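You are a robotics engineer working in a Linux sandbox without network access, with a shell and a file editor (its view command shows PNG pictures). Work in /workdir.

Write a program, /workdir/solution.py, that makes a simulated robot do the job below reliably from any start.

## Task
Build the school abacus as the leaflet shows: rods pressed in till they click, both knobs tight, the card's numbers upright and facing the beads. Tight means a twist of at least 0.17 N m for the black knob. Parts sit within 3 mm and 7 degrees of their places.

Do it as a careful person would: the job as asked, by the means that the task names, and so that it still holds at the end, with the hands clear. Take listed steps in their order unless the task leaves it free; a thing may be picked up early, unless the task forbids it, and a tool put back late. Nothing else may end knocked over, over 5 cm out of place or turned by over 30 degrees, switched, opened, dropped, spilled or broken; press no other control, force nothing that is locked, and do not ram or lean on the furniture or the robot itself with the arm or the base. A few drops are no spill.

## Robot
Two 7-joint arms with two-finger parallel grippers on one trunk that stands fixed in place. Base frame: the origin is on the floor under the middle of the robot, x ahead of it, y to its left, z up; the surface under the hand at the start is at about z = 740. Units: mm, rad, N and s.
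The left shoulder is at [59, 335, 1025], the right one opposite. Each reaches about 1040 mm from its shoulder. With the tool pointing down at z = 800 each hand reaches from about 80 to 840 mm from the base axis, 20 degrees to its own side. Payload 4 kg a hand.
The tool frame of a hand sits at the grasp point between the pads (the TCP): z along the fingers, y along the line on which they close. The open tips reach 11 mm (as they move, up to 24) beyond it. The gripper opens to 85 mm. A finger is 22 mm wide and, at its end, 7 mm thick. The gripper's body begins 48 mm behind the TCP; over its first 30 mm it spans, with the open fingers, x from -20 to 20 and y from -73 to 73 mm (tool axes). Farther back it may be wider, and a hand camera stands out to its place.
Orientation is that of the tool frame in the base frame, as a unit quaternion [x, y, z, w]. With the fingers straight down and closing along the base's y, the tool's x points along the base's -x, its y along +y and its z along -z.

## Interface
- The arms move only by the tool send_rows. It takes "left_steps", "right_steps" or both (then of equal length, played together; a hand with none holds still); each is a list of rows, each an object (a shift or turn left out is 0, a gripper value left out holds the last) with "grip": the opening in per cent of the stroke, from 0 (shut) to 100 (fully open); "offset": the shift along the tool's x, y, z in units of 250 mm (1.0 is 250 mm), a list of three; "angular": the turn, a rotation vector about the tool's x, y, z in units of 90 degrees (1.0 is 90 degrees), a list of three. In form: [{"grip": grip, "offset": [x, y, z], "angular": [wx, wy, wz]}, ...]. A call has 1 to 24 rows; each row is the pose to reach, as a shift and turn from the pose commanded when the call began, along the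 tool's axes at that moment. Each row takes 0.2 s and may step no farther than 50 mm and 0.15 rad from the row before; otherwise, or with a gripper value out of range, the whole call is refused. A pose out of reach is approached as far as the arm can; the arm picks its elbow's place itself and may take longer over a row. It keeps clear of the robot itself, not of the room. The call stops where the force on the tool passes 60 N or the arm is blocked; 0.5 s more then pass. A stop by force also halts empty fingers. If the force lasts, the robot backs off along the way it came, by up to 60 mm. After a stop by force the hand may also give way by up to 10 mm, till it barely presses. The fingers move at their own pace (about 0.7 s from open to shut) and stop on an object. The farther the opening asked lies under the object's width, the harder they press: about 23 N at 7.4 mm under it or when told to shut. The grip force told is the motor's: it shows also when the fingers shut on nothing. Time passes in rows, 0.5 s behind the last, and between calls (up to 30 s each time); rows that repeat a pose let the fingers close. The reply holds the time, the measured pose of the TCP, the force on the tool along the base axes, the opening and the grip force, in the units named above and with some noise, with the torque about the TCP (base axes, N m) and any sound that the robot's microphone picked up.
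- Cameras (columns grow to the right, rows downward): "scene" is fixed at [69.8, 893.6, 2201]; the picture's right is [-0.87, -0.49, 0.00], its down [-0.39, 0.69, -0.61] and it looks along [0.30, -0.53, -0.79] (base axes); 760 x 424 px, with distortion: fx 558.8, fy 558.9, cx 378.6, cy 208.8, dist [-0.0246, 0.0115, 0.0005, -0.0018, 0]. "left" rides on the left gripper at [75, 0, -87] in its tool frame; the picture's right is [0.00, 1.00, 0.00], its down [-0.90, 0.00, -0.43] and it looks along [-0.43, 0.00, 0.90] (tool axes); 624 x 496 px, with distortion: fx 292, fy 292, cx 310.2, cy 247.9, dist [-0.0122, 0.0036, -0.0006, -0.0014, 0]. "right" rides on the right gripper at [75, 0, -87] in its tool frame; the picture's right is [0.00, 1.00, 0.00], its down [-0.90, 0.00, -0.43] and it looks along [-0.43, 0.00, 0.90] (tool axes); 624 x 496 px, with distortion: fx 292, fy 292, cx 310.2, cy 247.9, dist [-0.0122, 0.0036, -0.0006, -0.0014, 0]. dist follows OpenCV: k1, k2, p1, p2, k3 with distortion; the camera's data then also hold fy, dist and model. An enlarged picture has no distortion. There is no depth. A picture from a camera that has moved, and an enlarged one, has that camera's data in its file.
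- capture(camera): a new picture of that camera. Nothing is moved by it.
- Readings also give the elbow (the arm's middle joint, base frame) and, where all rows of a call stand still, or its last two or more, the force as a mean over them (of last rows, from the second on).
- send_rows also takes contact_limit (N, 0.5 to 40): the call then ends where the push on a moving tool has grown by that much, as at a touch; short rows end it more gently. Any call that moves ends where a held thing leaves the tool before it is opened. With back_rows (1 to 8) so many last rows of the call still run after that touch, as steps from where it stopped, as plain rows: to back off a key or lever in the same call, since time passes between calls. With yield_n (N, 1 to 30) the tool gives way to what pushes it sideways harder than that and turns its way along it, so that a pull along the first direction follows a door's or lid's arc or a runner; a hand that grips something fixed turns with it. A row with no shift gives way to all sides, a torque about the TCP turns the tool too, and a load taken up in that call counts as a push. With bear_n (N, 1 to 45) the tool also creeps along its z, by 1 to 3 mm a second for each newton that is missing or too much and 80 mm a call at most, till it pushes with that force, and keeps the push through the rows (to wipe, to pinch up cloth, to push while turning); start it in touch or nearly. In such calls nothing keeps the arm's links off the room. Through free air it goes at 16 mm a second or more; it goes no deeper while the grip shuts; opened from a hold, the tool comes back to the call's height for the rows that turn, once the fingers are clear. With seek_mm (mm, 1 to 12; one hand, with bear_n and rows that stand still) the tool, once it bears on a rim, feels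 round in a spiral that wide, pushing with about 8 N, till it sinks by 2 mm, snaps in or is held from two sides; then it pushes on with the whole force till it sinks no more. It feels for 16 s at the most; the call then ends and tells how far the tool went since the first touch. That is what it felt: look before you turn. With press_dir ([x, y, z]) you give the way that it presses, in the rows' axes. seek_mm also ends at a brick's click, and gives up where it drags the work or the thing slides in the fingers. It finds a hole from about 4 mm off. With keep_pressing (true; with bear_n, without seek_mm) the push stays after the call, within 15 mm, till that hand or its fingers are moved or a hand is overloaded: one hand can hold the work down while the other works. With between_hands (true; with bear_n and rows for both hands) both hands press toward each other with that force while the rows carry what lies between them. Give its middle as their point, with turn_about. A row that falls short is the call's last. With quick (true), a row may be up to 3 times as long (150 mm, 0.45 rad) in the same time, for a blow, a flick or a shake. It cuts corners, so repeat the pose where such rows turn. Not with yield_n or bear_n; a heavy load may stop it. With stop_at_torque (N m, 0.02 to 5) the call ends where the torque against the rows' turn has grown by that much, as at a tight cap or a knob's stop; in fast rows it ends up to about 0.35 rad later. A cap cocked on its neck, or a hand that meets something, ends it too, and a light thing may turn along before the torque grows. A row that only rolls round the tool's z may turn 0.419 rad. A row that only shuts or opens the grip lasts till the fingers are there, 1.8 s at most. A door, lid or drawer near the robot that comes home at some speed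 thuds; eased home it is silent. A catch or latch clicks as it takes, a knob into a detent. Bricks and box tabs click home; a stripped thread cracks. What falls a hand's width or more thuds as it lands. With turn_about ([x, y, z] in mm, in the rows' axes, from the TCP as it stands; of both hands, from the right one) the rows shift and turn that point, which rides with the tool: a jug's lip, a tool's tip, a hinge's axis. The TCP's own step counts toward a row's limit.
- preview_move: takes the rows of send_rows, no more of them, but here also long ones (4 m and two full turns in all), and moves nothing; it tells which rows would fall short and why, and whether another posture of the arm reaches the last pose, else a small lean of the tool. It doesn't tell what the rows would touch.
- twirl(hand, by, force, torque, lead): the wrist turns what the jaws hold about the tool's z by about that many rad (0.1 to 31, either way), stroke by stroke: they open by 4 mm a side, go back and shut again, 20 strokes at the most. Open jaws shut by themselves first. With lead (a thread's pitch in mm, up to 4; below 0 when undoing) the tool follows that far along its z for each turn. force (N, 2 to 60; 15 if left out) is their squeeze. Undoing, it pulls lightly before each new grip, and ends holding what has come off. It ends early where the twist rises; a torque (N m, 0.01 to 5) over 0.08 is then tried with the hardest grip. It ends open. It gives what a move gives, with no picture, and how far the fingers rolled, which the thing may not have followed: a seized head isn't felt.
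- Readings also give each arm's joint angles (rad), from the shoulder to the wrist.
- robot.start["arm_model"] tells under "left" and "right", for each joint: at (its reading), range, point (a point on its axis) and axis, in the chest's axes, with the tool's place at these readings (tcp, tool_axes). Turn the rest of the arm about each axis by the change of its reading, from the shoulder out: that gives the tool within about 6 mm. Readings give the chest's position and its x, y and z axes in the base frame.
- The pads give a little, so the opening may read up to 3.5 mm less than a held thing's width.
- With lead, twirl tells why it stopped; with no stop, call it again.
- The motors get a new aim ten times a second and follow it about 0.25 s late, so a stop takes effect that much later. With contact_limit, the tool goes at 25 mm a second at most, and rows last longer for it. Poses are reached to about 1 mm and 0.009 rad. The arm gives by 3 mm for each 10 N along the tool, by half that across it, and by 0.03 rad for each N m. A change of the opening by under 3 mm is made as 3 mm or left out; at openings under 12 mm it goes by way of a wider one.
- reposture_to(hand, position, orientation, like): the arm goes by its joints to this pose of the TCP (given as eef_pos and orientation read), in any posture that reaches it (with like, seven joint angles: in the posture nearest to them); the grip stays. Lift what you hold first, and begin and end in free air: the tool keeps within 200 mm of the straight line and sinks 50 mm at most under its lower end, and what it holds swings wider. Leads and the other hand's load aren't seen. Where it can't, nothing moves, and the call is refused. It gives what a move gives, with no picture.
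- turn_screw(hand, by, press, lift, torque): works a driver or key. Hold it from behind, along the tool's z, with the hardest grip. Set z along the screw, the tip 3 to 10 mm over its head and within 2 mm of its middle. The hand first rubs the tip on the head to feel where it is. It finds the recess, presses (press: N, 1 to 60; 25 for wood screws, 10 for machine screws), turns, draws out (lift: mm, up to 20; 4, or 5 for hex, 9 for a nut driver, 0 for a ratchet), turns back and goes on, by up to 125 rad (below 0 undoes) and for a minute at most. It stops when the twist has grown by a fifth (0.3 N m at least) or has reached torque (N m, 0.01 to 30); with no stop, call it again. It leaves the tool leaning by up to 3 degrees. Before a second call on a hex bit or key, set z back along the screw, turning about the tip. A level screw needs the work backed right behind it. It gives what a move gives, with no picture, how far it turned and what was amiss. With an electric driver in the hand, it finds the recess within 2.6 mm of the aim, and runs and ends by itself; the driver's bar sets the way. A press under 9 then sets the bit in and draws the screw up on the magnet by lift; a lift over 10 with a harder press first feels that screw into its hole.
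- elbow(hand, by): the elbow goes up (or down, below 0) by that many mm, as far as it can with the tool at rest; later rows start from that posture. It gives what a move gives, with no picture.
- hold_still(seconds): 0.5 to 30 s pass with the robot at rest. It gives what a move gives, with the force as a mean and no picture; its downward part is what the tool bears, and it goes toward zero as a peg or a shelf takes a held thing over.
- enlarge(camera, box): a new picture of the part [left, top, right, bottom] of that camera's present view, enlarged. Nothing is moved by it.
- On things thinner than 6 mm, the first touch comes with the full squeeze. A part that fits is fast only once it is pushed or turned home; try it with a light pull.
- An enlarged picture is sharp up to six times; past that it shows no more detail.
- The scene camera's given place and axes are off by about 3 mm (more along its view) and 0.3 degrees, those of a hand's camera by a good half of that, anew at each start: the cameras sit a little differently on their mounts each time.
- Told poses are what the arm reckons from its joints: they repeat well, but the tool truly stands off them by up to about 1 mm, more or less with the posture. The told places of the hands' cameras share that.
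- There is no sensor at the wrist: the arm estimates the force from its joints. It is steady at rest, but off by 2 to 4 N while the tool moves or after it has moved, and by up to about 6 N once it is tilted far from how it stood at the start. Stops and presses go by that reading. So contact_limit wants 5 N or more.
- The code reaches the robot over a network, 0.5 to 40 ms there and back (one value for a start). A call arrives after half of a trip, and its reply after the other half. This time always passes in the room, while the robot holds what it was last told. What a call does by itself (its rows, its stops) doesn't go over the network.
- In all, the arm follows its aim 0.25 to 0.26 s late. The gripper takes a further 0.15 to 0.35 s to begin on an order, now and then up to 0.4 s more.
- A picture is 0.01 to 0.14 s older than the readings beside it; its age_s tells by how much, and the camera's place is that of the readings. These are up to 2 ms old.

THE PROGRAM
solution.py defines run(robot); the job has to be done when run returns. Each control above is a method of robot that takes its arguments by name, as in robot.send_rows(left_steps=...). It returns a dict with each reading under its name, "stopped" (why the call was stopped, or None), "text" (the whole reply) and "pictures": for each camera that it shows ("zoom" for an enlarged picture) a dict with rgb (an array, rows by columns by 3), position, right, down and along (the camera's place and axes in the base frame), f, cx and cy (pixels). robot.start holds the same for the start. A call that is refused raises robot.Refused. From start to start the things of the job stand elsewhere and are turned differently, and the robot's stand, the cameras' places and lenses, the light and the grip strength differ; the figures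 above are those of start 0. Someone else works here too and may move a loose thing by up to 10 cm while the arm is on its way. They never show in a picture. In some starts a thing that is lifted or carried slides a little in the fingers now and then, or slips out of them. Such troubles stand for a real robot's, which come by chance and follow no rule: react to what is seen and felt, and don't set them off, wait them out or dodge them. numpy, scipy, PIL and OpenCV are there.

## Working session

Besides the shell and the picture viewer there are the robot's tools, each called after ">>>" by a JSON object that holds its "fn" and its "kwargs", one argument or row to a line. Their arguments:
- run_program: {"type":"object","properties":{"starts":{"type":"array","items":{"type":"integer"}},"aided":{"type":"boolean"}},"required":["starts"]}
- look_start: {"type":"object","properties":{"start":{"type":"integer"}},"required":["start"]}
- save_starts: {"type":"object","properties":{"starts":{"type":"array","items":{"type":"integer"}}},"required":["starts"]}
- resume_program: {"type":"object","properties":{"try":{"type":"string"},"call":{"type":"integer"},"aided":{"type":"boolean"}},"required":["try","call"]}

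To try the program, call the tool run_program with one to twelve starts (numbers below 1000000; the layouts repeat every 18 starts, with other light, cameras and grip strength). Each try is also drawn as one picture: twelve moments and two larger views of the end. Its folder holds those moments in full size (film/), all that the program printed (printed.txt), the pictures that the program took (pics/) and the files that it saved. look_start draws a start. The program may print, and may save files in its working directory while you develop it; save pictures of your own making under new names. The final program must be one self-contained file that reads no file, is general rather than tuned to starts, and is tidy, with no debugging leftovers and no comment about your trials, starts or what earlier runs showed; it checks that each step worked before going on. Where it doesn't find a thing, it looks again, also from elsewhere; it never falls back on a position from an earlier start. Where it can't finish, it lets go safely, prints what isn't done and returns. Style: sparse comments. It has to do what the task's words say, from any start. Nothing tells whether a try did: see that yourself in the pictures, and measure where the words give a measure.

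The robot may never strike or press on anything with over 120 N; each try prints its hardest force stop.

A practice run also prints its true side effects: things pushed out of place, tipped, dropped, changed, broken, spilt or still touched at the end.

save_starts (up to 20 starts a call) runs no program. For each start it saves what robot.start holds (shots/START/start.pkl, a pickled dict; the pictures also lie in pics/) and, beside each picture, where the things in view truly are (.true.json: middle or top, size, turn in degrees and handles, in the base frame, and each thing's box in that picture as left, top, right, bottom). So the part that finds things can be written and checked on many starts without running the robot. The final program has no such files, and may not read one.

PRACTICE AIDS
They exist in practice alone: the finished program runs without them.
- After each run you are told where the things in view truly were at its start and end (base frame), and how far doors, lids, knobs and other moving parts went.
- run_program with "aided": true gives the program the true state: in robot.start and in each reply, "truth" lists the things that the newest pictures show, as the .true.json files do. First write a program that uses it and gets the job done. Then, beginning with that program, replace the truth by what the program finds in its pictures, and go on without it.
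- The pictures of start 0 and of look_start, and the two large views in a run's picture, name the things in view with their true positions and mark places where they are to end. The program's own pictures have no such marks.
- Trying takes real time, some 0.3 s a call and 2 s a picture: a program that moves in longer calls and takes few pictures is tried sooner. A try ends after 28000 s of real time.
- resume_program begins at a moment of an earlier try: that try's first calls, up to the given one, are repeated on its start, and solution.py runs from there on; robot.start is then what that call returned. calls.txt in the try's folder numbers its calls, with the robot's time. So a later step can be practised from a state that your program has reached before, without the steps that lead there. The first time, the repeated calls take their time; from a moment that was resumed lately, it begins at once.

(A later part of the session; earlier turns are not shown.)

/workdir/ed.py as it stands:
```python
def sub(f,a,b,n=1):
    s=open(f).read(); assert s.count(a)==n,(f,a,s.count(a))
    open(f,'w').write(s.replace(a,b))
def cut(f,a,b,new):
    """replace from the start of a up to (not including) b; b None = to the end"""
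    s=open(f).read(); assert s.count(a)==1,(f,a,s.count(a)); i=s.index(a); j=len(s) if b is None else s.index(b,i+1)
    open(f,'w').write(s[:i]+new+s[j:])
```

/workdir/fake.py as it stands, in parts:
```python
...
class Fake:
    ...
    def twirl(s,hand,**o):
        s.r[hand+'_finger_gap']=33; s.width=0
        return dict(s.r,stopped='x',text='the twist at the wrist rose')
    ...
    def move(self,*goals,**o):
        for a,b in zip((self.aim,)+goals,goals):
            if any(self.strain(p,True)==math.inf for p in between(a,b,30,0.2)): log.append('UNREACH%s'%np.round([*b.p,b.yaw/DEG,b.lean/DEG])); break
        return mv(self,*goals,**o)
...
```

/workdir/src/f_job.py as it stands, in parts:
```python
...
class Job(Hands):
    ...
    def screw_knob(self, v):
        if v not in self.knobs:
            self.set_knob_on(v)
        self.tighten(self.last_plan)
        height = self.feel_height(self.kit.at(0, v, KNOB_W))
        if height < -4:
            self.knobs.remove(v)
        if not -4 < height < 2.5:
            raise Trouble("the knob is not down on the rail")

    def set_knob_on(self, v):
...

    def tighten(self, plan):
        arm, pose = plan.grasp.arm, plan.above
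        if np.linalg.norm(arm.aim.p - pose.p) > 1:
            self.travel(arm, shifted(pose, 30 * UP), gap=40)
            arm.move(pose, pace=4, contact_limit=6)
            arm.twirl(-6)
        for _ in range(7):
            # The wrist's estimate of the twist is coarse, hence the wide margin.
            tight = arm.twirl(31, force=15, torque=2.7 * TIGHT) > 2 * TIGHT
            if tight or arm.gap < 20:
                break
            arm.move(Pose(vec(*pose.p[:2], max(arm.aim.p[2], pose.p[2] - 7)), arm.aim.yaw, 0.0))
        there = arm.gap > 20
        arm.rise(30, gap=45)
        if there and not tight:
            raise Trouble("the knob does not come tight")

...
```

```bash
cd /workdir && cat > e1.py <<'E'
from ed import *
sub('src/f_job.py','''        if v not in self.knobs:
            self.set_knob_on(v)
        self.tighten(self.last_plan)
''','''        again = v in self.knobs
        if not again:
            self.set_knob_on(v)
        self.tighten(self.last_plan, again)
''')
sub('src/f_job.py','def tighten(self, plan):','def tighten(self, plan, undo_first):')
sub('src/f_job.py','''            arm.move(pose, pace=4, contact_limit=6)
            arm.twirl(-6)
''','''            arm.move(pose, pace=4, contact_limit=6)
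        if undo_first:
            arm.twirl(-6)
''')
E
python3 e1.py && cat src/*.py > final_v30.py && cp final_v30.py solution.py && mkdir -p old/v30 && cp src/*.py old/v30/ && awk 'length>120' solution.py; diff final_v29.py final_v30.py; md5sum solution.py; timeout 300 python3 fake.py "[3,17]" | cut -c1-160
```

```text
1441c1441
<         if sinks_in((0, 6)):
---
>         if sinks_in((0, 6)) or arm.p[2] < first - enough:
1740,1748c1740,1743
<         if v not in self.knobs:
<             self.oriented.clear()
<             plan = self.fetch("knob", lambda thing: self.plan_knob(thing, v))
<             self.carry(shifted(plan.above, 12 * UP))
<             # The stud enters so little that the rim's height always has to be felt.
<             self.feel_in(plan.above.p[2] - 4, plan.sink, spiral(1.2, 2.6, 1.3))
<             self.last_plan, self.held = plan._replace(above=plan.grasp.arm.aim), None
<             self.knobs.add(v)
<         self.tighten(self.last_plan)
---
>         again = v in self.knobs
>         if not again:
>             self.set_knob_on(v)
>         self.tighten(self.last_plan, again)
1755c1750,1766
<     def tighten(self, plan):
---
>     def set_knob_on(self, v):
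>         self.oriented.clear()
>         plan = self.fetch("knob", lambda thing: self.plan_knob(thing, v))
>         try:
>             self.carry(shifted(plan.above, 12 * UP))
>             # The stud enters so little that the rim has to be felt, and first, for its thread may catch at once.
>             self.feel_in(plan.above.p[2] - 4, plan.sink, [(0, -6), *spiral(1.2, 2.6, 1.3)])
>             seat, self.held = plan.grasp.arm.aim, None
>         except Dropped:
>             seat = shifted(plan.above, -plan.sink * UP)
>             self.put_back()
>             if self.feel_height(self.kit.at(0, v, STUD_W + 14)) < -4:
>                 raise
>         self.last_plan = plan._replace(above=seat)
>         self.knobs.add(v)
> 
>     def tighten(self, plan, undo_first):
1759a1771
>         if undo_first:
d44c403f42887182f181c0acb9e06dd7  solution.py
3 [602. -10.] sim 565 cpu 26 calls 285 r10 r0 r0 r0 l0 [red [-141  173] tilt 51 down 0 c6.3 3s] r40(3) r0 l20 l0 l0 l0 l0 l0 l20 l0 l0 r0 r0 l0 r10(9)
17 [502. -10.] sim 528 cpu 18 calls 271 r0 r0 r0 r0 l0 l0 l0 l0 l0 l0 l0 l0 l0 l0 l0 l0 r0 r0 r0(8)
```

>>> {"fn": "run_program", "kwargs": {
  "starts": [180,181,182,183,184,185,186,187,188,189,190,191]
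}}

```text
start 180: the program ran to its end; ended at 1159 s after 448 calls; force stops 0; side effects: none; picture: runs/057_start180/film.png
truly, at the start (base frame, mm): red bead middle [553.0, 244.0, 759.0], turned -9.0 degrees; red bead middle [713.0, 293.0, 751.0], turned 56.0 degrees; red bead middle [411.0, 65.0, 753.0], turned -75.0 degrees; yellow bead middle [488.0, 336.0, 747.0], turned 134.0 degrees; yellow bead middle [656.0, 266.0, 759.0], turned 162.0 degrees; green bead middle [731.0, 212.0, 747.0], turned 38.0 degrees; green bead middle [401.0, 220.0, 747.0], turned 69.0 degrees; green bead middle [476.0, 234.0, 759.0], turned 78.0 degrees; green bead middle [648.0, 48.0, 759.0], turned 95.0 degrees; blue bead middle [398.0, 305.0, 747.0], turned -116.0 degrees; blue bead middle [631.0, 127.0, 759.0], turned 88.0 degrees; top rail middle [460.0, -60.0, 765.0], turned -90.0 degrees; number card middle [643.0, -330.0, 814.0], turned -90.0 degrees; steel rod middle [466.0, -261.0, 798.0], turned -90.0 degrees; steel rod middle [466.0, -307.0, 798.0], turned -90.0 degrees; steel rod middle [466.0, -354.0, 798.0], turned -90.0 degrees
truly, at the end (base frame, mm): red bead middle [552.0, 12.0, 781.0], turned -9.0 degrees; red bead middle [553.0, 12.0, 795.0], turned 52.0 degrees; red bead middle [552.0, 13.0, 809.0], turned 9.0 degrees; yellow bead middle [553.0, -35.0, 795.0], turned 134.0 degrees; yellow bead middle [552.0, -35.0, 781.0], turned 118.0 degrees; green bead middle [553.0, -83.0, 823.0], turned 67.0 degrees; green bead middle [552.0, -84.0, 809.0], turned 37.0 degrees; green bead middle [552.0, -83.0, 781.0], turned 83.0 degrees; green bead middle [552.0, -83.0, 795.0], turned 97.0 degrees; blue bead middle [552.0, -131.0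, 795.0], turned -146.0 degrees; blue bead middle [553.0, -131.0, 781.0], turned 89.0 degrees; top rail middle [552.0, -60.0, 850.0], turned -91.0 degrees; number card middle [587.0, -60.0, 822.0], turned -90.0 degrees; steel rod middle [553.0, 12.0, 806.0], turned -90.0 degrees; steel rod middle [552.0, -36.0, 806.0], turned -90.0 degrees; steel rod middle [552.0, -84.0, 806.0], turned -91.0 degrees

start 181: the program ran to its end; ended at 1088 s after 420 calls; force stops 0; side effects: none; picture: runs/057_start181/film.png
truly, at the start (base frame, mm): red bead middle [548.0, 156.0, 759.0], turned -8.0 degrees; red bead middle [781.0, 230.0, 747.0], turned -179.0 degrees; red bead middle [485.0, 365.0, 747.0], turned -101.0 degrees; yellow bead middle [599.0, 346.0, 747.0], turned 136.0 degrees; yellow bead middle [496.0, 175.0, 759.0], turned 156.0 degrees; green bead middle [731.0, 313.0, 759.0], turned -148.0 degrees; green bead middle [492.0, 292.0, 759.0], turned -46.0 degrees; green bead middle [650.0, 366.0, 747.0], turned -119.0 degrees; green bead middle [721.0, 63.0, 759.0], turned 87.0 degrees; blue bead middle [720.0, -68.0, 759.0], turned -62.0 degrees; blue bead middle [690.0, 154.0, 759.0], turned -23.0 degrees; top rail middle [510.0, -60.0, 765.0], turned -90.0 degrees; number card middle [693.0, -330.0, 814.0], turned -90.0 degrees; steel rod middle [517.0, -261.0, 798.0], turned -90.0 degrees; steel rod middle [517.0, -307.0, 798.0], turned -90.0 degrees; steel rod middle [517.0, -354.0, 798.0], turned -90.0 degrees
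truly, at the end (base frame, mm): red bead middle [602.0, 13.0, 795.0], turned -24.0 degrees; red bead middle [601.0, 12.0, 809.0], turned 95.0 degrees; red bead middle [602.0, 13.0, 781.0], turned -96.0 degrees; yellow bead middle [602.0, -36.0, 795.0], turned 141.0 degrees; yellow bead middle [602.0, -35.0, 781.0], turned 159.0 degrees; green bead middle [602.0, -83.0, 809.0], turned -149.0 degrees; green bead middle [602.0, -83.0, 781.0], turned -59.0 degrees; green bead middle [602.0, -83.0, 795.0], turned -127.0 degrees; green bead middle [602.0, -83.0, 823.0], turned 97.0 degrees; blue bead middle [601.0, -132.0, 795.0], turned 4.0 degrees; blue bead middle [602.0, -132.0, 781.0], turned -97.0 degrees; top rail middle [602.0, -59.0, 850.0], turned -90.0 degrees; number card middle [637.0, -59.0, 822.0], turned -90.0 degrees; steel rod middle [602.0, 13.0, 806.0], turned -90.0 degrees; steel rod middle [602.0, -35.0, 806.0], turned -90.0 degrees; steel rod middle [602.0, -83.0, 806.0], turned -90.0 degrees

start 182: the program ran to its end; ended at 1063 s after 412 calls; force stops 0; side effects: none; picture: runs/057_start182/film.png
truly, at the start (base frame, mm): red bead middle [664.0, 239.0, 747.0], turned -116.0 degrees; red bead middle [627.0, 408.0, 759.0], turned 25.0 degrees; red bead middle [515.0, 487.0, 747.0], turned 7.0 degrees; yellow bead middle [386.0, 329.0, 759.0], turned 150.0 degrees; yellow bead middle [578.0, 490.0, 747.0], turned -120.0 degrees; green bead middle [627.0, 495.0, 747.0], turned -166.0 degrees; green bead middle [348.0, 126.0, 747.0], turned 18.0 degrees; green bead middle [623.0, 102.0, 759.0], turned 69.0 degrees; green bead middle [614.0, 238.0, 759.0], turned 6.0 degrees; blue bead middle [607.0, 173.0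, 759.0], turned -44.0 degrees; blue bead middle [545.0, 263.0, 759.0], turned -22.0 degrees; top rail middle [410.0, 90.0, 765.0], turned -90.0 degrees; number card middle [593.0, -180.0, 814.0], turned -90.0 degrees; steel rod middle [417.0, -111.0, 798.0], turned -90.0 degrees; steel rod middle [417.0, -157.0, 798.0], turned -90.0 degrees; steel rod middle [417.0, -204.0, 798.0], turned -90.0 degrees
truly, at the end (base frame, mm): red bead middle [502.0, 163.0, 809.0], turned -53.0 degrees; red bead middle [502.0, 162.0, 795.0], turned 26.0 degrees; red bead middle [502.0, 163.0, 781.0], turned 10.0 degrees; yellow bead middle [502.0, 114.0, 795.0], turned 137.0 degrees; yellow bead middle [502.0, 115.0, 781.0], turned -113.0 degrees; green bead middle [502.0, 67.0, 809.0], turned -162.0 degrees; green bead middle [502.0, 67.0, 823.0], turned 21.0 degrees; green bead middle [501.0, 67.0, 781.0], turned 73.0 degrees; green bead middle [502.0, 67.0, 795.0], turned 7.0 degrees; blue bead middle [502.0, 19.0, 795.0], turned -50.0 degrees; blue bead middle [502.0, 18.0, 781.0], turned -23.0 degrees; top rail middle [503.0, 90.0, 850.0], turned -90.0 degrees; number card middle [537.0, 91.0, 822.0], turned -90.0 degrees; steel rod middle [502.0, 163.0, 806.0], turned -90.0 degrees; steel rod middle [502.0, 115.0, 806.0], turned -90.0 degrees; steel rod middle [502.0, 67.0, 806.0], turned -90.0 degrees

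start 183: the program ran to its end; ended at 1283 s after 445 calls; force stops 0; side effects: none; picture: runs/057_start183/film.png
truly, at the start (base frame, mm): red bead middle [710.0, 96.0, 759.0], turned -39.0 degrees; red bead middle [799.0, 235.0, 747.0], turned -123.0 degrees; red bead middle [461.0, 163.0, 753.0], turned 77.0 degrees; yellow bead middle [631.0, 155.0, 759.0], turned -88.0 degrees; yellow bead middle [640.0, 294.0, 759.0], turned -170.0 degrees; green bead middle [770.0, 298.0, 747.0], turned -101.0 degrees; green bead middle [678.0, 246.0, 759.0], turned 87.0 degrees; green bead middle [524.0, 290.0, 759.0], turned 143.0 degrees; green bead middle [477.0, 394.0, 747.0], turned 162.0 degrees; blue bead middle [601.0, 384.0, 747.0], turned 59.0 degrees; blue bead middle [694.0, 302.0, 759.0], turned 17.0 degrees; top rail middle [510.0, -10.0, 765.0], turned -90.0 degrees; number card middle [693.0, -280.0, 814.0], turned -90.0 degrees; steel rod middle [517.0, -211.0, 798.0], turned -90.0 degrees; steel rod middle [517.0, -257.0, 798.0], turned -90.0 degrees; steel rod middle [517.0, -304.0, 798.0], turned -90.0 degrees
truly, at the end (base frame, mm): red bead middle [602.0, 63.0, 781.0], turned -43.0 degrees; red bead middle [601.0, 62.0, 795.0], turned 159.0 degrees; red bead middle [602.0, 63.0, 809.0], turned -158.0 degrees; yellow bead middle [601.0, 14.0, 795.0], turned -99.0 degrees; yellow bead middle [602.0, 15.0, 781.0], turned -171.0 degrees; green bead middle [602.0, -33.0, 823.0], turned -104.0 degrees; green bead middle [602.0, -33.0, 809.0], turned 86.0 degrees; green bead middle [602.0, -33.0, 781.0], turned 142.0 degrees; green bead middle [601.0, -34.0, 795.0], turned 157.0 degrees; blue bead middle [601.0,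 -82.0, 795.0], turned 67.0 degrees; blue bead middle [601.0, -81.0, 781.0], turned 8.0 degrees; top rail middle [603.0, -9.0, 850.0], turned -90.0 degrees; number card middle [637.0, -9.0, 822.0], turned -90.0 degrees; steel rod middle [602.0, 62.0, 806.0], turned -102.0 degrees; steel rod middle [602.0, 14.0, 806.0], turned -88.0 degrees; steel rod middle [602.0, -34.0, 806.0], turned -91.0 degrees

start 184: the program ran to its end; ended at 1165 s after 467 calls; force stops 0; side effects: none; picture: runs/057_start184/film.png
truly, at the start (base frame, mm): red bead middle [457.0, 233.0, 753.0], turned 77.0 degrees; red bead middle [779.0, 383.0, 747.0], turned -178.0 degrees; red bead middle [453.0, 478.0, 747.0], turned 68.0 degrees; yellow bead middle [701.0, 66.0, 759.0], turned 171.0 degrees; yellow bead middle [694.0, 188.0, 759.0], turned 83.0 degrees; green bead middle [732.0, 395.0, 759.0], turned 32.0 degrees; green bead middle [454.0, 121.0, 747.0], turned 28.0 degrees; green bead middle [584.0, 374.0, 759.0], turned -81.0 degrees; green bead middle [696.0, 464.0, 759.0], turned -54.0 degrees; blue bead middle [648.0, 383.0, 759.0], turned -97.0 degrees; blue bead middle [451.0, 315.0, 747.0], turned -56.0 degrees; top rail middle [510.0, 90.0, 765.0], turned -90.0 degrees; number card middle [693.0, -180.0, 814.0], turned -90.0 degrees; steel rod middle [516.0, -111.0, 798.0], turned -90.0 degrees; steel rod middle [516.0, -157.0, 798.0], turned -90.0 degrees; steel rod middle [516.0, -204.0, 798.0], turned -90.0 degrees
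truly, at the end (base frame, mm): red bead middle [602.0, 163.0, 795.0], turned -132.0 degrees; red bead middle [601.0, 163.0, 809.0], turned 110.0 degrees; red bead middle [602.0, 163.0, 781.0], turned 63.0 degrees; yellow bead middle [602.0, 115.0, 795.0], turned 168.0 degrees; yellow bead middle [601.0, 115.0, 781.0], turned 75.0 degrees; green bead middle [601.0, 67.0, 823.0], turned 16.0 degrees; green bead middle [601.0, 67.0, 809.0], turned -15.0 degrees; green bead middle [601.0, 67.0, 781.0], turned -84.0 degrees; green bead middle [601.0, 67.0, 795.0], turned -54.0 degrees; blue bead middle [601.0, 19.0, 781.0], turned -97.0 degrees; blue bead middle [601.0, 19.0, 795.0], turned -112.0 degrees; top rail middle [601.0, 90.0, 850.0], turned -90.0 degrees; number card middle [636.0, 90.0, 822.0], turned -90.0 degrees; steel rod middle [602.0, 163.0, 806.0], turned -105.0 degrees; steel rod middle [602.0, 115.0, 806.0], turned -135.0 degrees; steel rod middle [601.0, 67.0, 806.0], turned -90.0 degrees
tightening the left knob: the part has slipped out of the fingers

start 185: the program ran to its end; ended at 1292 s after 537 calls; force stops 0; side effects: none; picture: runs/057_start185/film.png
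truly, at the start (base frame, mm): red bead middle [657.0, 223.0, 759.0], turned -155.0 degrees; red bead middle [709.0, 447.0, 753.0], turned -83.0 degrees; red bead middle [472.0, 327.0, 759.0], turned -169.0 degrees; yellow bead middle [566.0, 535.0, 753.0], turned 178.0 degrees; yellow bead middle [544.0, 320.0, 759.0], turned -5.0 degrees; green bead middle [698.0, 530.0, 752.0], turned -120.0 degrees; green bead middle [639.0, 502.0, 759.0], turned 107.0 degrees; green bead middle [398.0, 313.0, 747.0], turned 99.0 degrees; green bead middle [639.0, 351.0, 759.0], turned -26.0 degrees; blue bead middle [388.0, 202.0, 747.0], turned -61.0 degrees; blue bead middle [514.0, 532.0, 752.0], turned 107.0 degrees; top rail middle [460.0, 140.0, 765.0], turned -90.0 degrees; number card middle [643.0, -130.0, 814.0], turned -90.0 degrees; steel rod middle [466.0, -61.0, 798.0], turned -90.0 degrees; steel rod middle [466.0, -107.0, 798.0], turned -90.0 degrees; steel rod middle [466.0, -154.0, 798.0], turned -90.0 degrees
truly, at the end (base frame, mm): red bead middle [552.0, 211.0, 795.0], turned -153.0 degrees; red bead middle [552.0, 211.0, 809.0], turned -172.0 degrees; red bead middle [552.0, 211.0, 781.0], turned -164.0 degrees; yellow bead middle [551.0, 164.0, 795.0], turned 137.0 degrees; yellow bead middle [552.0, 163.0, 781.0], turned -2.0 degrees; green bead middle [552.0, 115.0, 823.0], turned 99.0 degrees; green bead middle [551.0, 115.0, 781.0], turned 115.0 degrees; green bead middle [552.0, 115.0, 809.0], turned 69.0 degrees; green bead middle [551.0, 115.0, 795.0], turned -20.0 degrees; blue bead middle [552.0, 68.0, 781.0], turned -82.0 degrees; blue bead middle [551.0, 67.0, 795.0], turned -53.0 degrees; top rail middle [552.0, 139.0, 850.0], turned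 -90.0 degrees; number card middle [587.0, 138.0, 822.0], turned -90.0 degrees; steel rod middle [552.0, 211.0, 806.0], turned -91.0 degrees; steel rod middle [552.0, 163.0, 806.0], turned -90.0 degrees; steel rod middle [552.0, 115.0, 806.0], turned -90.0 degrees

start 186: the program ran to its end; ended at 1188 s after 476 calls; force stops 0; side effects: none; picture: runs/057_start186/film.png
truly, at the start (base frame, mm): red bead middle [606.0, 497.0, 759.0], turned 81.0 degrees; red bead middle [771.0, 492.0, 747.0], turned -155.0 degrees; red bead middle [527.0, 558.0, 747.0], turned 63.0 degrees; yellow bead middle [448.0, 466.0, 747.0], turned 68.0 degrees; yellow bead middle [733.0, 117.0, 759.0], turned -175.0 degrees; green bead middle [768.0, 363.0, 747.0], turned -169.0 degrees; green bead middle [708.0, 481.0, 759.0], turned 11.0 degrees; green bead middle [737.0, 216.0, 759.0], turned -162.0 degrees; green bead middle [458.0, 367.0, 753.0], turned -77.0 degrees; blue bead middle [459.0, 326.0, 752.0], turned -40.0 degrees; blue bead middle [654.0, 374.0, 759.0], turned 96.0 degrees; top rail middle [510.0, 140.0, 765.0], turned -90.0 degrees; number card middle [693.0, -130.0, 814.0], turned -90.0 degrees; steel rod middle [517.0, -61.0, 798.0], turned -90.0 degrees; steel rod middle [517.0, -107.0, 798.0], turned -90.0 degrees; steel rod middle [517.0, -154.0, 798.0], turned -90.0 degrees
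truly, at the end (base frame, mm): red bead middle [603.0, 212.0, 781.0], turned 76.0 degrees; red bead middle [603.0, 212.0, 809.0], turned 114.0 degrees; red bead middle [603.0, 213.0, 795.0], turned 65.0 degrees; yellow bead middle [603.0, 165.0, 781.0], turned 20.0 degrees; yellow bead middle [602.0, 164.0, 795.0], turned 141.0 degrees; green bead middle [602.0, 117.0, 809.0], turned 135.0 degrees; green bead middle [602.0, 117.0, 781.0], turned 5.0 degrees; green bead middle [602.0, 117.0, 795.0], turned -167.0 degrees; green bead middle [603.0, 116.0, 823.0], turned 52.0 degrees; blue bead middle [601.0, 69.0, 795.0], turned -131.0 degrees; blue bead middle [601.0, 69.0, 781.0], turned 96.0 degrees; top rail middle [602.0, 140.0, 850.0], turned -90.0 degrees; number card middle [637.0, 140.0, 822.0], turned -90.0 degrees; steel rod middle [602.0, 212.0, 806.0], turned -61.0 degrees; steel rod middle [602.0, 164.0, 806.0], turned -60.0 degrees; steel rod middle [602.0, 116.0, 806.0], turned -60.0 degrees

start 187: the program ran to its end; ended at 1106 s after 428 calls; force stops 0; side effects: none; picture: runs/057_start187/film.png
truly, at the start (base frame, mm): red bead middle [590.0, 489.0, 747.0], turned -120.0 degrees; red bead middle [766.0, 309.0, 747.0], turned 118.0 degrees; red bead middle [452.0, 258.0, 747.0], turned 110.0 degrees; yellow bead middle [634.0, 331.0, 759.0], turned 12.0 degrees; yellow bead middle [664.0, 483.0, 753.0], turned 12.0 degrees; green bead middle [805.0, 395.0, 747.0], turned 142.0 degrees; green bead middle [662.0, 280.0, 759.0], turned -31.0 degrees; green bead middle [506.0, 395.0, 759.0], turned 113.0 degrees; green bead middle [450.0, 457.0, 747.0], turned -21.0 degrees; blue bead middle [731.0, 49.0,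 759.0], turned 98.0 degrees; blue bead middle [687.0, 369.0, 759.0], turned 159.0 degrees; top rail middle [510.0, 90.0, 765.0], turned -90.0 degrees; number card middle [693.0, -180.0, 814.0], turned -90.0 degrees; steel rod middle [516.0, -111.0, 798.0], turned -90.0 degrees; steel rod middle [516.0, -157.0, 798.0], turned -90.0 degrees; steel rod middle [516.0, -204.0, 798.0], turned -90.0 degrees
truly, at the end (base frame, mm): red bead middle [603.0, 161.0, 781.0], turned -112.0 degrees; red bead middle [602.0, 162.0, 809.0], turned 23.0 degrees; red bead middle [602.0, 162.0, 795.0], turned 68.0 degrees; yellow bead middle [602.0, 113.0, 781.0], turned 5.0 degrees; yellow bead middle [602.0, 114.0, 795.0], turned -82.0 degrees; green bead middle [602.0, 66.0, 823.0], turned 142.0 degrees; green bead middle [602.0, 65.0, 781.0], turned -37.0 degrees; green bead middle [602.0, 65.0, 795.0], turned 113.0 degrees; green bead middle [602.0, 66.0, 809.0], turned -53.0 degrees; blue bead middle [601.0, 18.0, 795.0], turned 64.0 degrees; blue bead middle [602.0, 18.0, 781.0], turned 146.0 degrees; top rail middle [602.0, 89.0, 850.0], turned -90.0 degrees; number card middle [639.0, 90.0, 822.0], turned -90.0 degrees; steel rod middle [602.0, 161.0, 806.0], turned -61.0 degrees; steel rod middle [602.0, 113.0, 806.0], turned -135.0 degrees; steel rod middle [602.0, 65.0, 806.0], turned -90.0 degrees

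start 188: the program ran to its end; ended at 1140 s after 430 calls; force stops 0; side effects: none; picture: runs/057_start188/film.png
truly, at the start (base frame, mm): red bead middle [403.0, 22.0, 747.0], turned 143.0 degrees; red bead middle [726.0, 124.0, 747.0], turned 30.0 degrees; red bead middle [492.0, 338.0, 747.0], turned 62.0 degrees; yellow bead middle [518.0, 288.0, 759.0], turned -149.0 degrees; yellow bead middle [439.0, 208.0, 759.0], turned -14.0 degrees; green bead middle [738.0, 218.0, 747.0], turned -133.0 degrees; green bead middle [436.0, 357.0, 747.0], turned 53.0 degrees; green bead middle [648.0, 292.0, 759.0], turned -101.0 degrees; green bead middle [584.0, 354.0, 747.0], turned -109.0 degrees; blue bead middle [409.0, 290.0, 752.0], turned 107.0 degrees; blue bead middle [643.0, 134.0, 759.0], turned -57.0 degrees; top rail middle [460.0, -60.0, 765.0], turned -90.0 degrees; number card middle [643.0, -330.0, 814.0], turned -90.0 degrees; steel rod middle [467.0, -261.0, 798.0], turned -90.0 degrees; steel rod middle [467.0, -307.0, 798.0], turned -90.0 degrees; steel rod middle [467.0, -354.0, 798.0], turned -90.0 degrees
truly, at the end (base frame, mm): red bead middle [553.0, 12.0, 781.0], turned -152.0 degrees; red bead middle [552.0, 12.0, 809.0], turned 70.0 degrees; red bead middle [553.0, 12.0, 795.0], turned 67.0 degrees; yellow bead middle [553.0, -36.0, 781.0], turned -141.0 degrees; yellow bead middle [552.0, -36.0, 795.0], turned -43.0 degrees; green bead middle [552.0, -84.0, 823.0], turned -103.0 degrees; green bead middle [552.0, -84.0, 781.0], turned 49.0 degrees; green bead middle [552.0, -84.0, 809.0], turned -102.0 degrees; green bead middle [552.0, -84.0, 795.0], turned -110.0 degrees; blue bead middle [552.0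, -132.0, 795.0], turned 156.0 degrees; blue bead middle [552.0, -131.0, 781.0], turned -59.0 degrees; top rail middle [552.0, -61.0, 850.0], turned -90.0 degrees; number card middle [587.0, -60.0, 822.0], turned -90.0 degrees; steel rod middle [553.0, 12.0, 806.0], turned -90.0 degrees; steel rod middle [552.0, -36.0, 806.0], turned -90.0 degrees; steel rod middle [552.0, -84.0, 806.0], turned -90.0 degrees

start 189: the program ran to its end; ended at 1328 s after 564 calls; force stops 0; side effects: none; picture: runs/057_start189/film.png
truly, at the start (base frame, mm): red bead middle [672.0, 79.0, 759.0], turned 95.0 degrees; red bead middle [665.0, 145.0, 759.0], turned -90.0 degrees; red bead middle [548.0, 333.0, 753.0], turned -4.0 degrees; yellow bead middle [675.0, 8.0, 759.0], turned 32.0 degrees; yellow bead middle [611.0, 365.0, 747.0], turned -2.0 degrees; green bead middle [715.0, 251.0, 747.0], turned 136.0 degrees; green bead middle [402.0, 260.0, 747.0], turned -52.0 degrees; green bead middle [412.0, 91.0, 753.0], turned 143.0 degrees; green bead middle [620.0, 118.0, 759.0], turned 6.0 degrees; blue bead middle [620.0, 218.0, 759.0], turned 64.0 degrees; blue bead middle [433.0, 318.0, 759.0], turned 158.0 degrees; top rail middle [460.0, -60.0, 765.0], turned -90.0 degrees; number card middle [643.0, -330.0, 814.0], turned -90.0 degrees; steel rod middle [467.0, -261.0, 798.0], turned -90.0 degrees; steel rod middle [467.0, -307.0, 798.0], turned -90.0 degrees; steel rod middle [467.0, -354.0, 798.0], turned -90.0 degrees
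truly, at the end (base frame, mm): red bead middle [551.0, 12.0, 795.0], turned 90.0 degrees; red bead middle [551.0, 13.0, 781.0], turned -98.0 degrees; red bead middle [552.0, 13.0, 809.0], turned 24.0 degrees; yellow bead middle [552.0, -35.0, 795.0], turned 18.0 degrees; yellow bead middle [551.0, -36.0, 781.0], turned 5.0 degrees; green bead middle [552.0, -83.0, 809.0], turned 163.0 degrees; green bead middle [551.0, -83.0, 795.0], turned -114.0 degrees; green bead middle [552.0, -83.0, 823.0], turned 172.0 degrees; green bead middle [552.0, -84.0, 781.0], turned 11.0 degrees; blue bead middle [551.0, -131.0, 781.0], turned 78.0 degrees; blue bead middle [551.0, -131.0, 795.0], turned 158.0 degrees; top rail middle [552.0, -60.0, 850.0], turned -90.0 degrees; number card middle [587.0, -58.0, 822.0], turned -90.0 degrees; steel rod middle [552.0, 12.0, 806.0], turned -90.0 degrees; steel rod middle [552.0, -36.0, 806.0], turned -90.0 degrees; steel rod middle [552.0, -84.0, 806.0], turned 63.0 degrees
standing the green column's rod: the part has slipped out of the fingers
standing the green column's rod: the grip missed
standing the green column's rod: something is in the fingers' way

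start 190: the program ran to its end; ended at 1213 s after 477 calls; force stops 0; side effects: none; picture: runs/057_start190/film.png
truly, at the start (base frame, mm): red bead middle [614.0, 495.0, 747.0], turned -177.0 degrees; red bead middle [732.0, 265.0, 747.0], turned 8.0 degrees; red bead middle [494.0, 377.0, 759.0], turned 148.0 degrees; yellow bead middle [513.0, 259.0, 759.0], turned -147.0 degrees; yellow bead middle [713.0, 71.0, 753.0], turned 85.0 degrees; green bead middle [722.0, 443.0, 747.0], turned 74.0 degrees; green bead middle [508.0, 468.0, 759.0], turned -25.0 degrees; green bead middle [408.0, 146.0, 752.0], turned 109.0 degrees; green bead middle [460.0, 498.0, 747.0], turned -171.0 degrees; blue bead middle [593.0, 449.0, 759.0], turned -79.0 degrees; blue bead middle [697.0, 155.0, 759.0], turned -63.0 degrees; top rail middle [460.0, 90.0, 765.0], turned -90.0 degrees; number card middle [643.0, -180.0, 814.0], turned -90.0 degrees; steel rod middle [466.0, -111.0, 798.0], turned -90.0 degrees; steel rod middle [466.0, -157.0, 798.0], turned -90.0 degrees; steel rod middle [466.0, -204.0, 798.0], turned -90.0 degrees
truly, at the end (base frame, mm): red bead middle [552.0, 162.0, 795.0], turned -169.0 degrees; red bead middle [552.0, 162.0, 809.0], turned 80.0 degrees; red bead middle [552.0, 162.0, 781.0], turned 158.0 degrees; yellow bead middle [552.0, 114.0, 781.0], turned -137.0 degrees; yellow bead middle [552.0, 114.0, 795.0], turned -143.0 degrees; green bead middle [552.0, 66.0, 809.0], turned 2.0 degrees; green bead middle [553.0, 67.0, 823.0], turned -21.0 degrees; green bead middle [552.0, 66.0, 795.0], turned 3.0 degrees; green bead middle [552.0, 66.0, 781.0], turned -166.0 degrees; blue bead middle [551.0, 19.0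, 781.0], turned -70.0 degrees; blue bead middle [552.0, 19.0, 795.0], turned -55.0 degrees; top rail middle [552.0, 91.0, 850.0], turned -91.0 degrees; number card middle [587.0, 90.0, 822.0], turned -90.0 degrees; steel rod middle [553.0, 163.0, 806.0], turned -91.0 degrees; steel rod middle [552.0, 115.0, 806.0], turned -90.0 degrees; steel rod middle [552.0, 67.0, 806.0], turned -90.0 degrees
threading green bead 1: the part is no longer where it was

start 191: the program ran to its end; ended at 1289 s after 493 calls; force stops 0; side effects: none; picture: runs/057_start191/film.png
truly, at the start (base frame, mm): red bead middle [716.0, 107.0, 759.0], turned 83.0 degrees; red bead middle [729.0, 390.0, 759.0], turned 165.0 degrees; red bead middle [449.0, 220.0, 747.0], turned -1.0 degrees; yellow bead middle [749.0, 58.0, 759.0], turned -168.0 degrees; yellow bead middle [457.0, 327.0, 753.0], turned -84.0 degrees; green bead middle [793.0, 353.0, 747.0], turned 54.0 degrees; green bead middle [595.0, 298.0, 759.0], turned 66.0 degrees; green bead middle [716.0, 186.0, 759.0], turned -159.0 degrees; green bead middle [484.0, 441.0, 747.0], turned -108.0 degrees; blue bead middle [531.0, 352.0, 759.0], turned -7.0 degrees; blue bead middle [442.0, 122.0, 747.0], turned 94.0 degrees; top rail middle [510.0, 40.0, 765.0], turned -90.0 degrees; number card middle [693.0, -230.0, 814.0], turned -90.0 degrees; steel rod middle [516.0, -161.0, 798.0], turned -90.0 degrees; steel rod middle [516.0, -207.0, 798.0], turned -90.0 degrees; steel rod middle [516.0, -254.0, 798.0], turned -90.0 degrees
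truly, at the end (base frame, mm): red bead middle [602.0, 112.0, 809.0], turned 81.0 degrees; red bead middle [602.0, 112.0, 795.0], turned 170.0 degrees; red bead middle [601.0, 112.0, 781.0], turned -59.0 degrees; yellow bead middle [601.0, 64.0, 795.0], turned 156.0 degrees; yellow bead middle [601.0, 64.0, 781.0], turned 93.0 degrees; green bead middle [601.0, 16.0, 809.0], turned -18.0 degrees; green bead middle [602.0, 16.0, 781.0], turned 70.0 degrees; green bead middle [602.0, 16.0, 823.0], turned -163.0 degrees; green bead middle [602.0, 16.0, 795.0], turned -109.0 degrees; blue bead middle [602.0, -32.0, 781.0], turned -4.0 degrees; blue bead middle [601.0, -32.0, 795.0], turned 67.0 degrees; top rail middle [601.0, 40.0, 850.0], turned -90.0 degrees; number card middle [636.0, 41.0, 822.0], turned -90.0 degrees; steel rod middle [602.0, 112.0, 806.0], turned -135.0 degrees; steel rod middle [602.0, 64.0, 806.0], turned -90.0 degrees; steel rod middle [602.0, 16.0, 806.0], turned -90.0 degrees
```

```bash
cd /workdir; cat sheet.py; python3 sheet.py 057; for s in $(seq 180 191); do echo -n "$s: twirls $(grep -c twirl runs/057_start$s/calls.txt), notdone $(grep -c 'Not done' runs/057_start$s/printed.txt); "; done; md5sum solution.py final_v30.py runs/057_start180/solution.py
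```

```text
import sys,glob,re
from PIL import Image,ImageDraw
ds=sorted(glob.glob(f'runs/{sys.argv[1]}_*'))
W,H=400,300; S=Image.new('RGB',(W*4,H*3)); Z=Image.new('RGB',(W*4,H*3))
for k,d in enumerate(ds):
    im=Image.open(sorted(glob.glob(d+'/film/11_*'))[0]); w,h=im.size
    c=im.crop((int(w*.27),int(h*.25),int(w*.77),int(h*.92))).resize((W,H),Image.LANCZOS); ImageDraw.Draw(c).text((4,4),d[9:],fill='yellow'); S.paste(c,(k%4*W,k//4*H))
    z=Image.open(sorted(glob.glob(d+'/pics/*_zoom.png'),key=lambda f:int(re.search(r'(\d+)_zoom',f).group(1)))[-1]).resize((W,H),Image.LANCZOS); ImageDraw.Draw(z).text((4,4),d[9:],fill='yellow'); Z.paste(z,(k%4*W,k//4*H))
S.save('tmp/a.png'); Z.save('tmp/b.png'); print(w,h)
640 400
180: twirls 6, notdone 0; 181: twirls 6, notdone 0; 182: twirls 6, notdone 0; 183: twirls 8, notdone 0; 184: twirls 6, notdone 0; 185: twirls 6, notdone 0; 186: twirls 6, notdone 0; 187: twirls 6, notdone 0; 188: twirls 6, notdone 0; 189: twirls 6, notdone 0; 190: twirls 6, notdone 0; 191: twirls 7, notdone 0; d44c403f42887182f181c0acb9e06dd7  solution.py
d44c403f42887182f181c0acb9e06dd7  final_v30.py
d44c403f42887182f181c0acb9e06dd7  runs/057_start180/solution.py
```

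View /workdir/tmp/a.png

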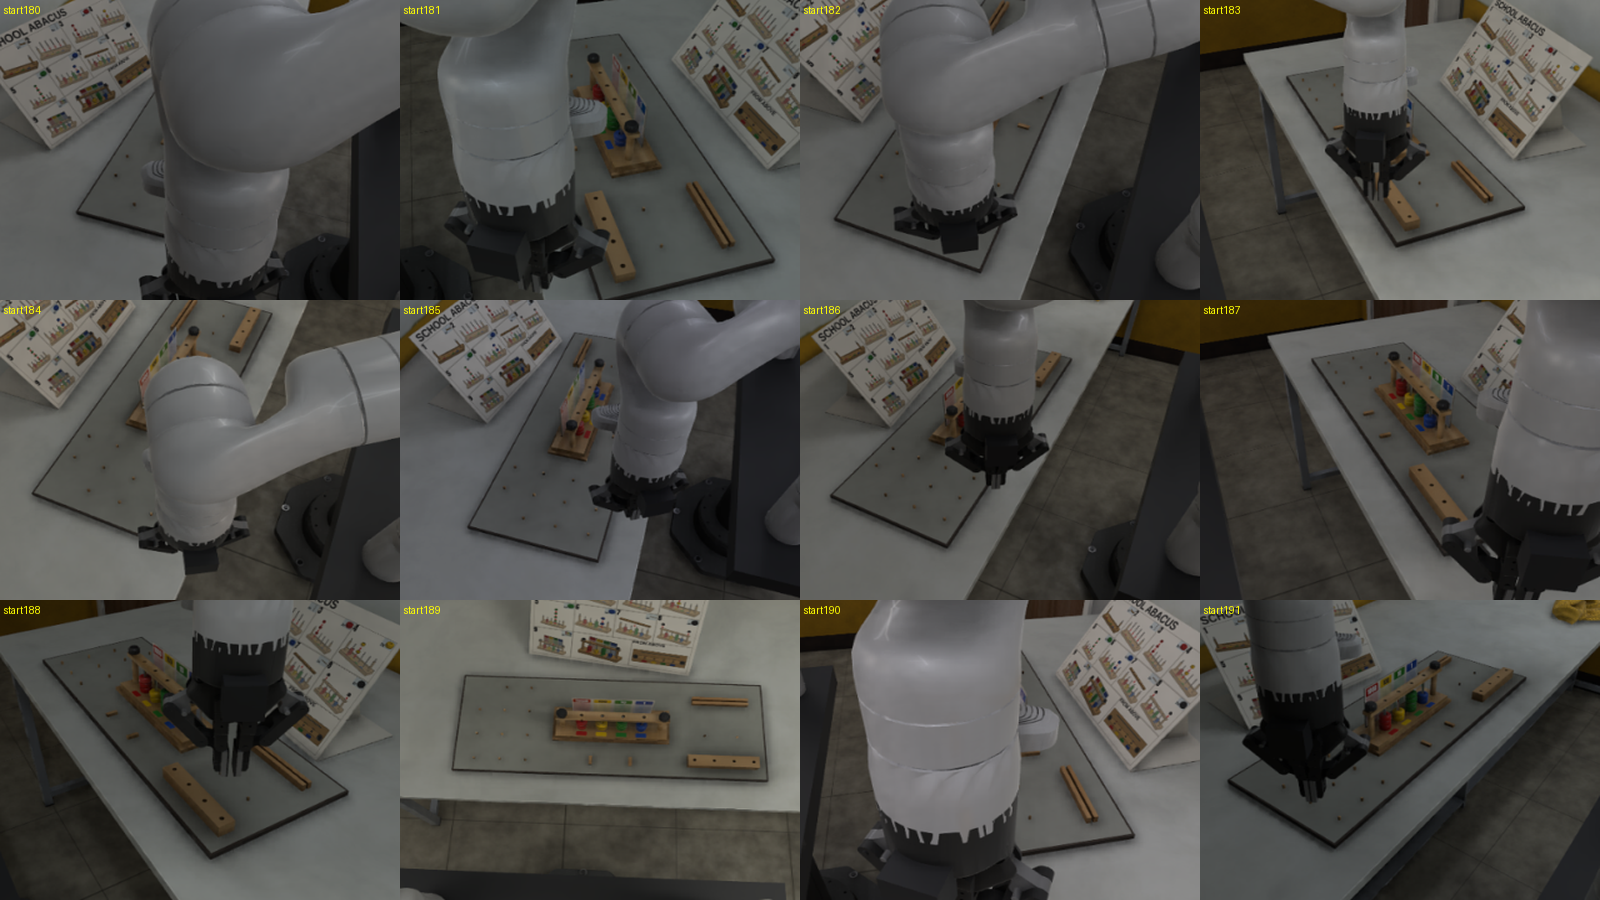

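View /workdir/tmp/b.png

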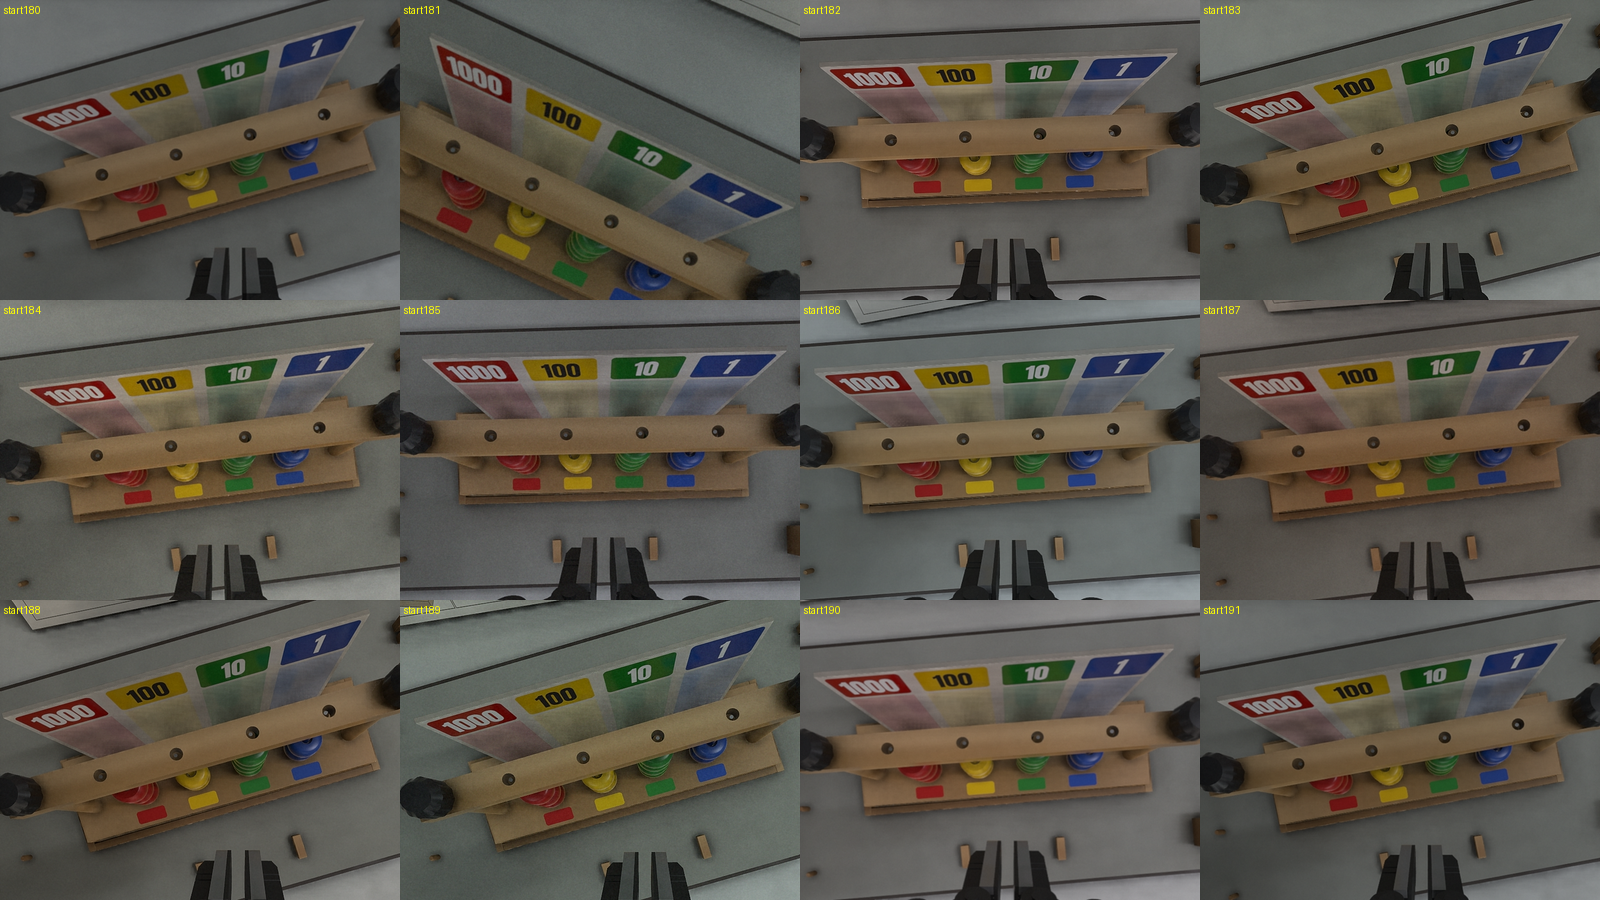

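```bash
cd /workdir && md5sum solution.py final_v30.py && python3 -m py_compile solution.py && wc -l solution.py && grep -nE "open\(|np\.load|pickle|imread|imwrite|truth|\.save\(" solution.py; echo "--- comments"; grep -nE "^\s*#|  # " solution.py | head -60; echo "--- runs"; ls -dt */ | head; ls -d */*057* 2>/dev/null | head -20
```

```text
d44c403f42887182f181c0acb9e06dd7  solution.py
d44c403f42887182f181c0acb9e06dd7  final_v30.py
1866 solution.py
--- comments
17:# Robot
22:# yaw: the bearing of the camera's side of the tool; lean > 0 tips the fingers toward that side.
118:        # The last joint tells which way round the wrist is wound.
246:# The kit, in its own frame: origin in the middle of the row of holes on the base's top,
247:# u toward the card's slot, v toward the red rod, w up.
267:# A round part: radius and height of its corners and their rounding; radius and height of a ring on its face.
273:# axis: the way that its top faces; None until it has been seen from close by.
429:        # A bead on its edge shows as a narrow strip.
478:    # A bead's glossy rim mirrors the table and keeps only a faint tint; wood has a tint of its own.
524:    # Between two stacks it may hang clear of the base.
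745:    # The shine lies over the rod's middle.
784:        # Behind the tray stands the leaflet, leaning back.
1018:        # Close to the trunk the hand stays farther out, or the elbow would swing over the shoulder.
1102:                # The card's edge and the standing rods shine, too.
1110:# hold: where the part lies in the tool's frame; gap: the opening with which the fingers come.
1112:# above: the pose at which the part meets the rim of its seat; sink: how far the hand goes down from there.
1116:# The tilts (degrees) at which a part rests, from how far off it falls there, and what work is then left.
1118:# How far a long part may slide down in the fingers before it leaves them.
1120:# A bead lags behind the fingers that drag it, and would tip up and jam under them on a longer stroke.
1122:# Room kept beside the fingers. Edges are known only to a few millimetres, so the last resort is to feel the way.
1254:                # A leaning hand touches with its lowest edge.
1280:                    # The tips come down on the floor, so as to reach under the rod's middle.
1342:# load: points on the part, in the tool's frame; home: where it came from, and socket: how deep it stood in there.
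1438:        # The part may have slid in the fingers, so the rim's height is felt for beside the seat.
1627:        # The way leads behind the post, not over the narrow gap in front of the base.
1676:            # The arm gives like a spring.
1686:        # Seen from the back, the label behind the stack would pass for one more bead.
1689:        # So might a loose bead behind it, hence a second look where there are more than expected.
1755:            # The stud enters so little that the rim has to be felt, and first, for its thread may catch at once.
1774:            # The wrist's estimate of the twist is coarse, hence the wide margin.
1807:            # A card that slopes rests with one end on the slot's end.
1820:        # The card leans in its stand, and comes upright in the grip.
--- runs
__pycache__/
runs/
old/
tmp/
shots/
src/
pics/
start0/
runs/057_start180
runs/057_start181
runs/057_start182
runs/057_start183
runs/057_start184
runs/057_start185
runs/057_start186
runs/057_start187
runs/057_start188
runs/057_start189
runs/057_start190
runs/057_start191
```

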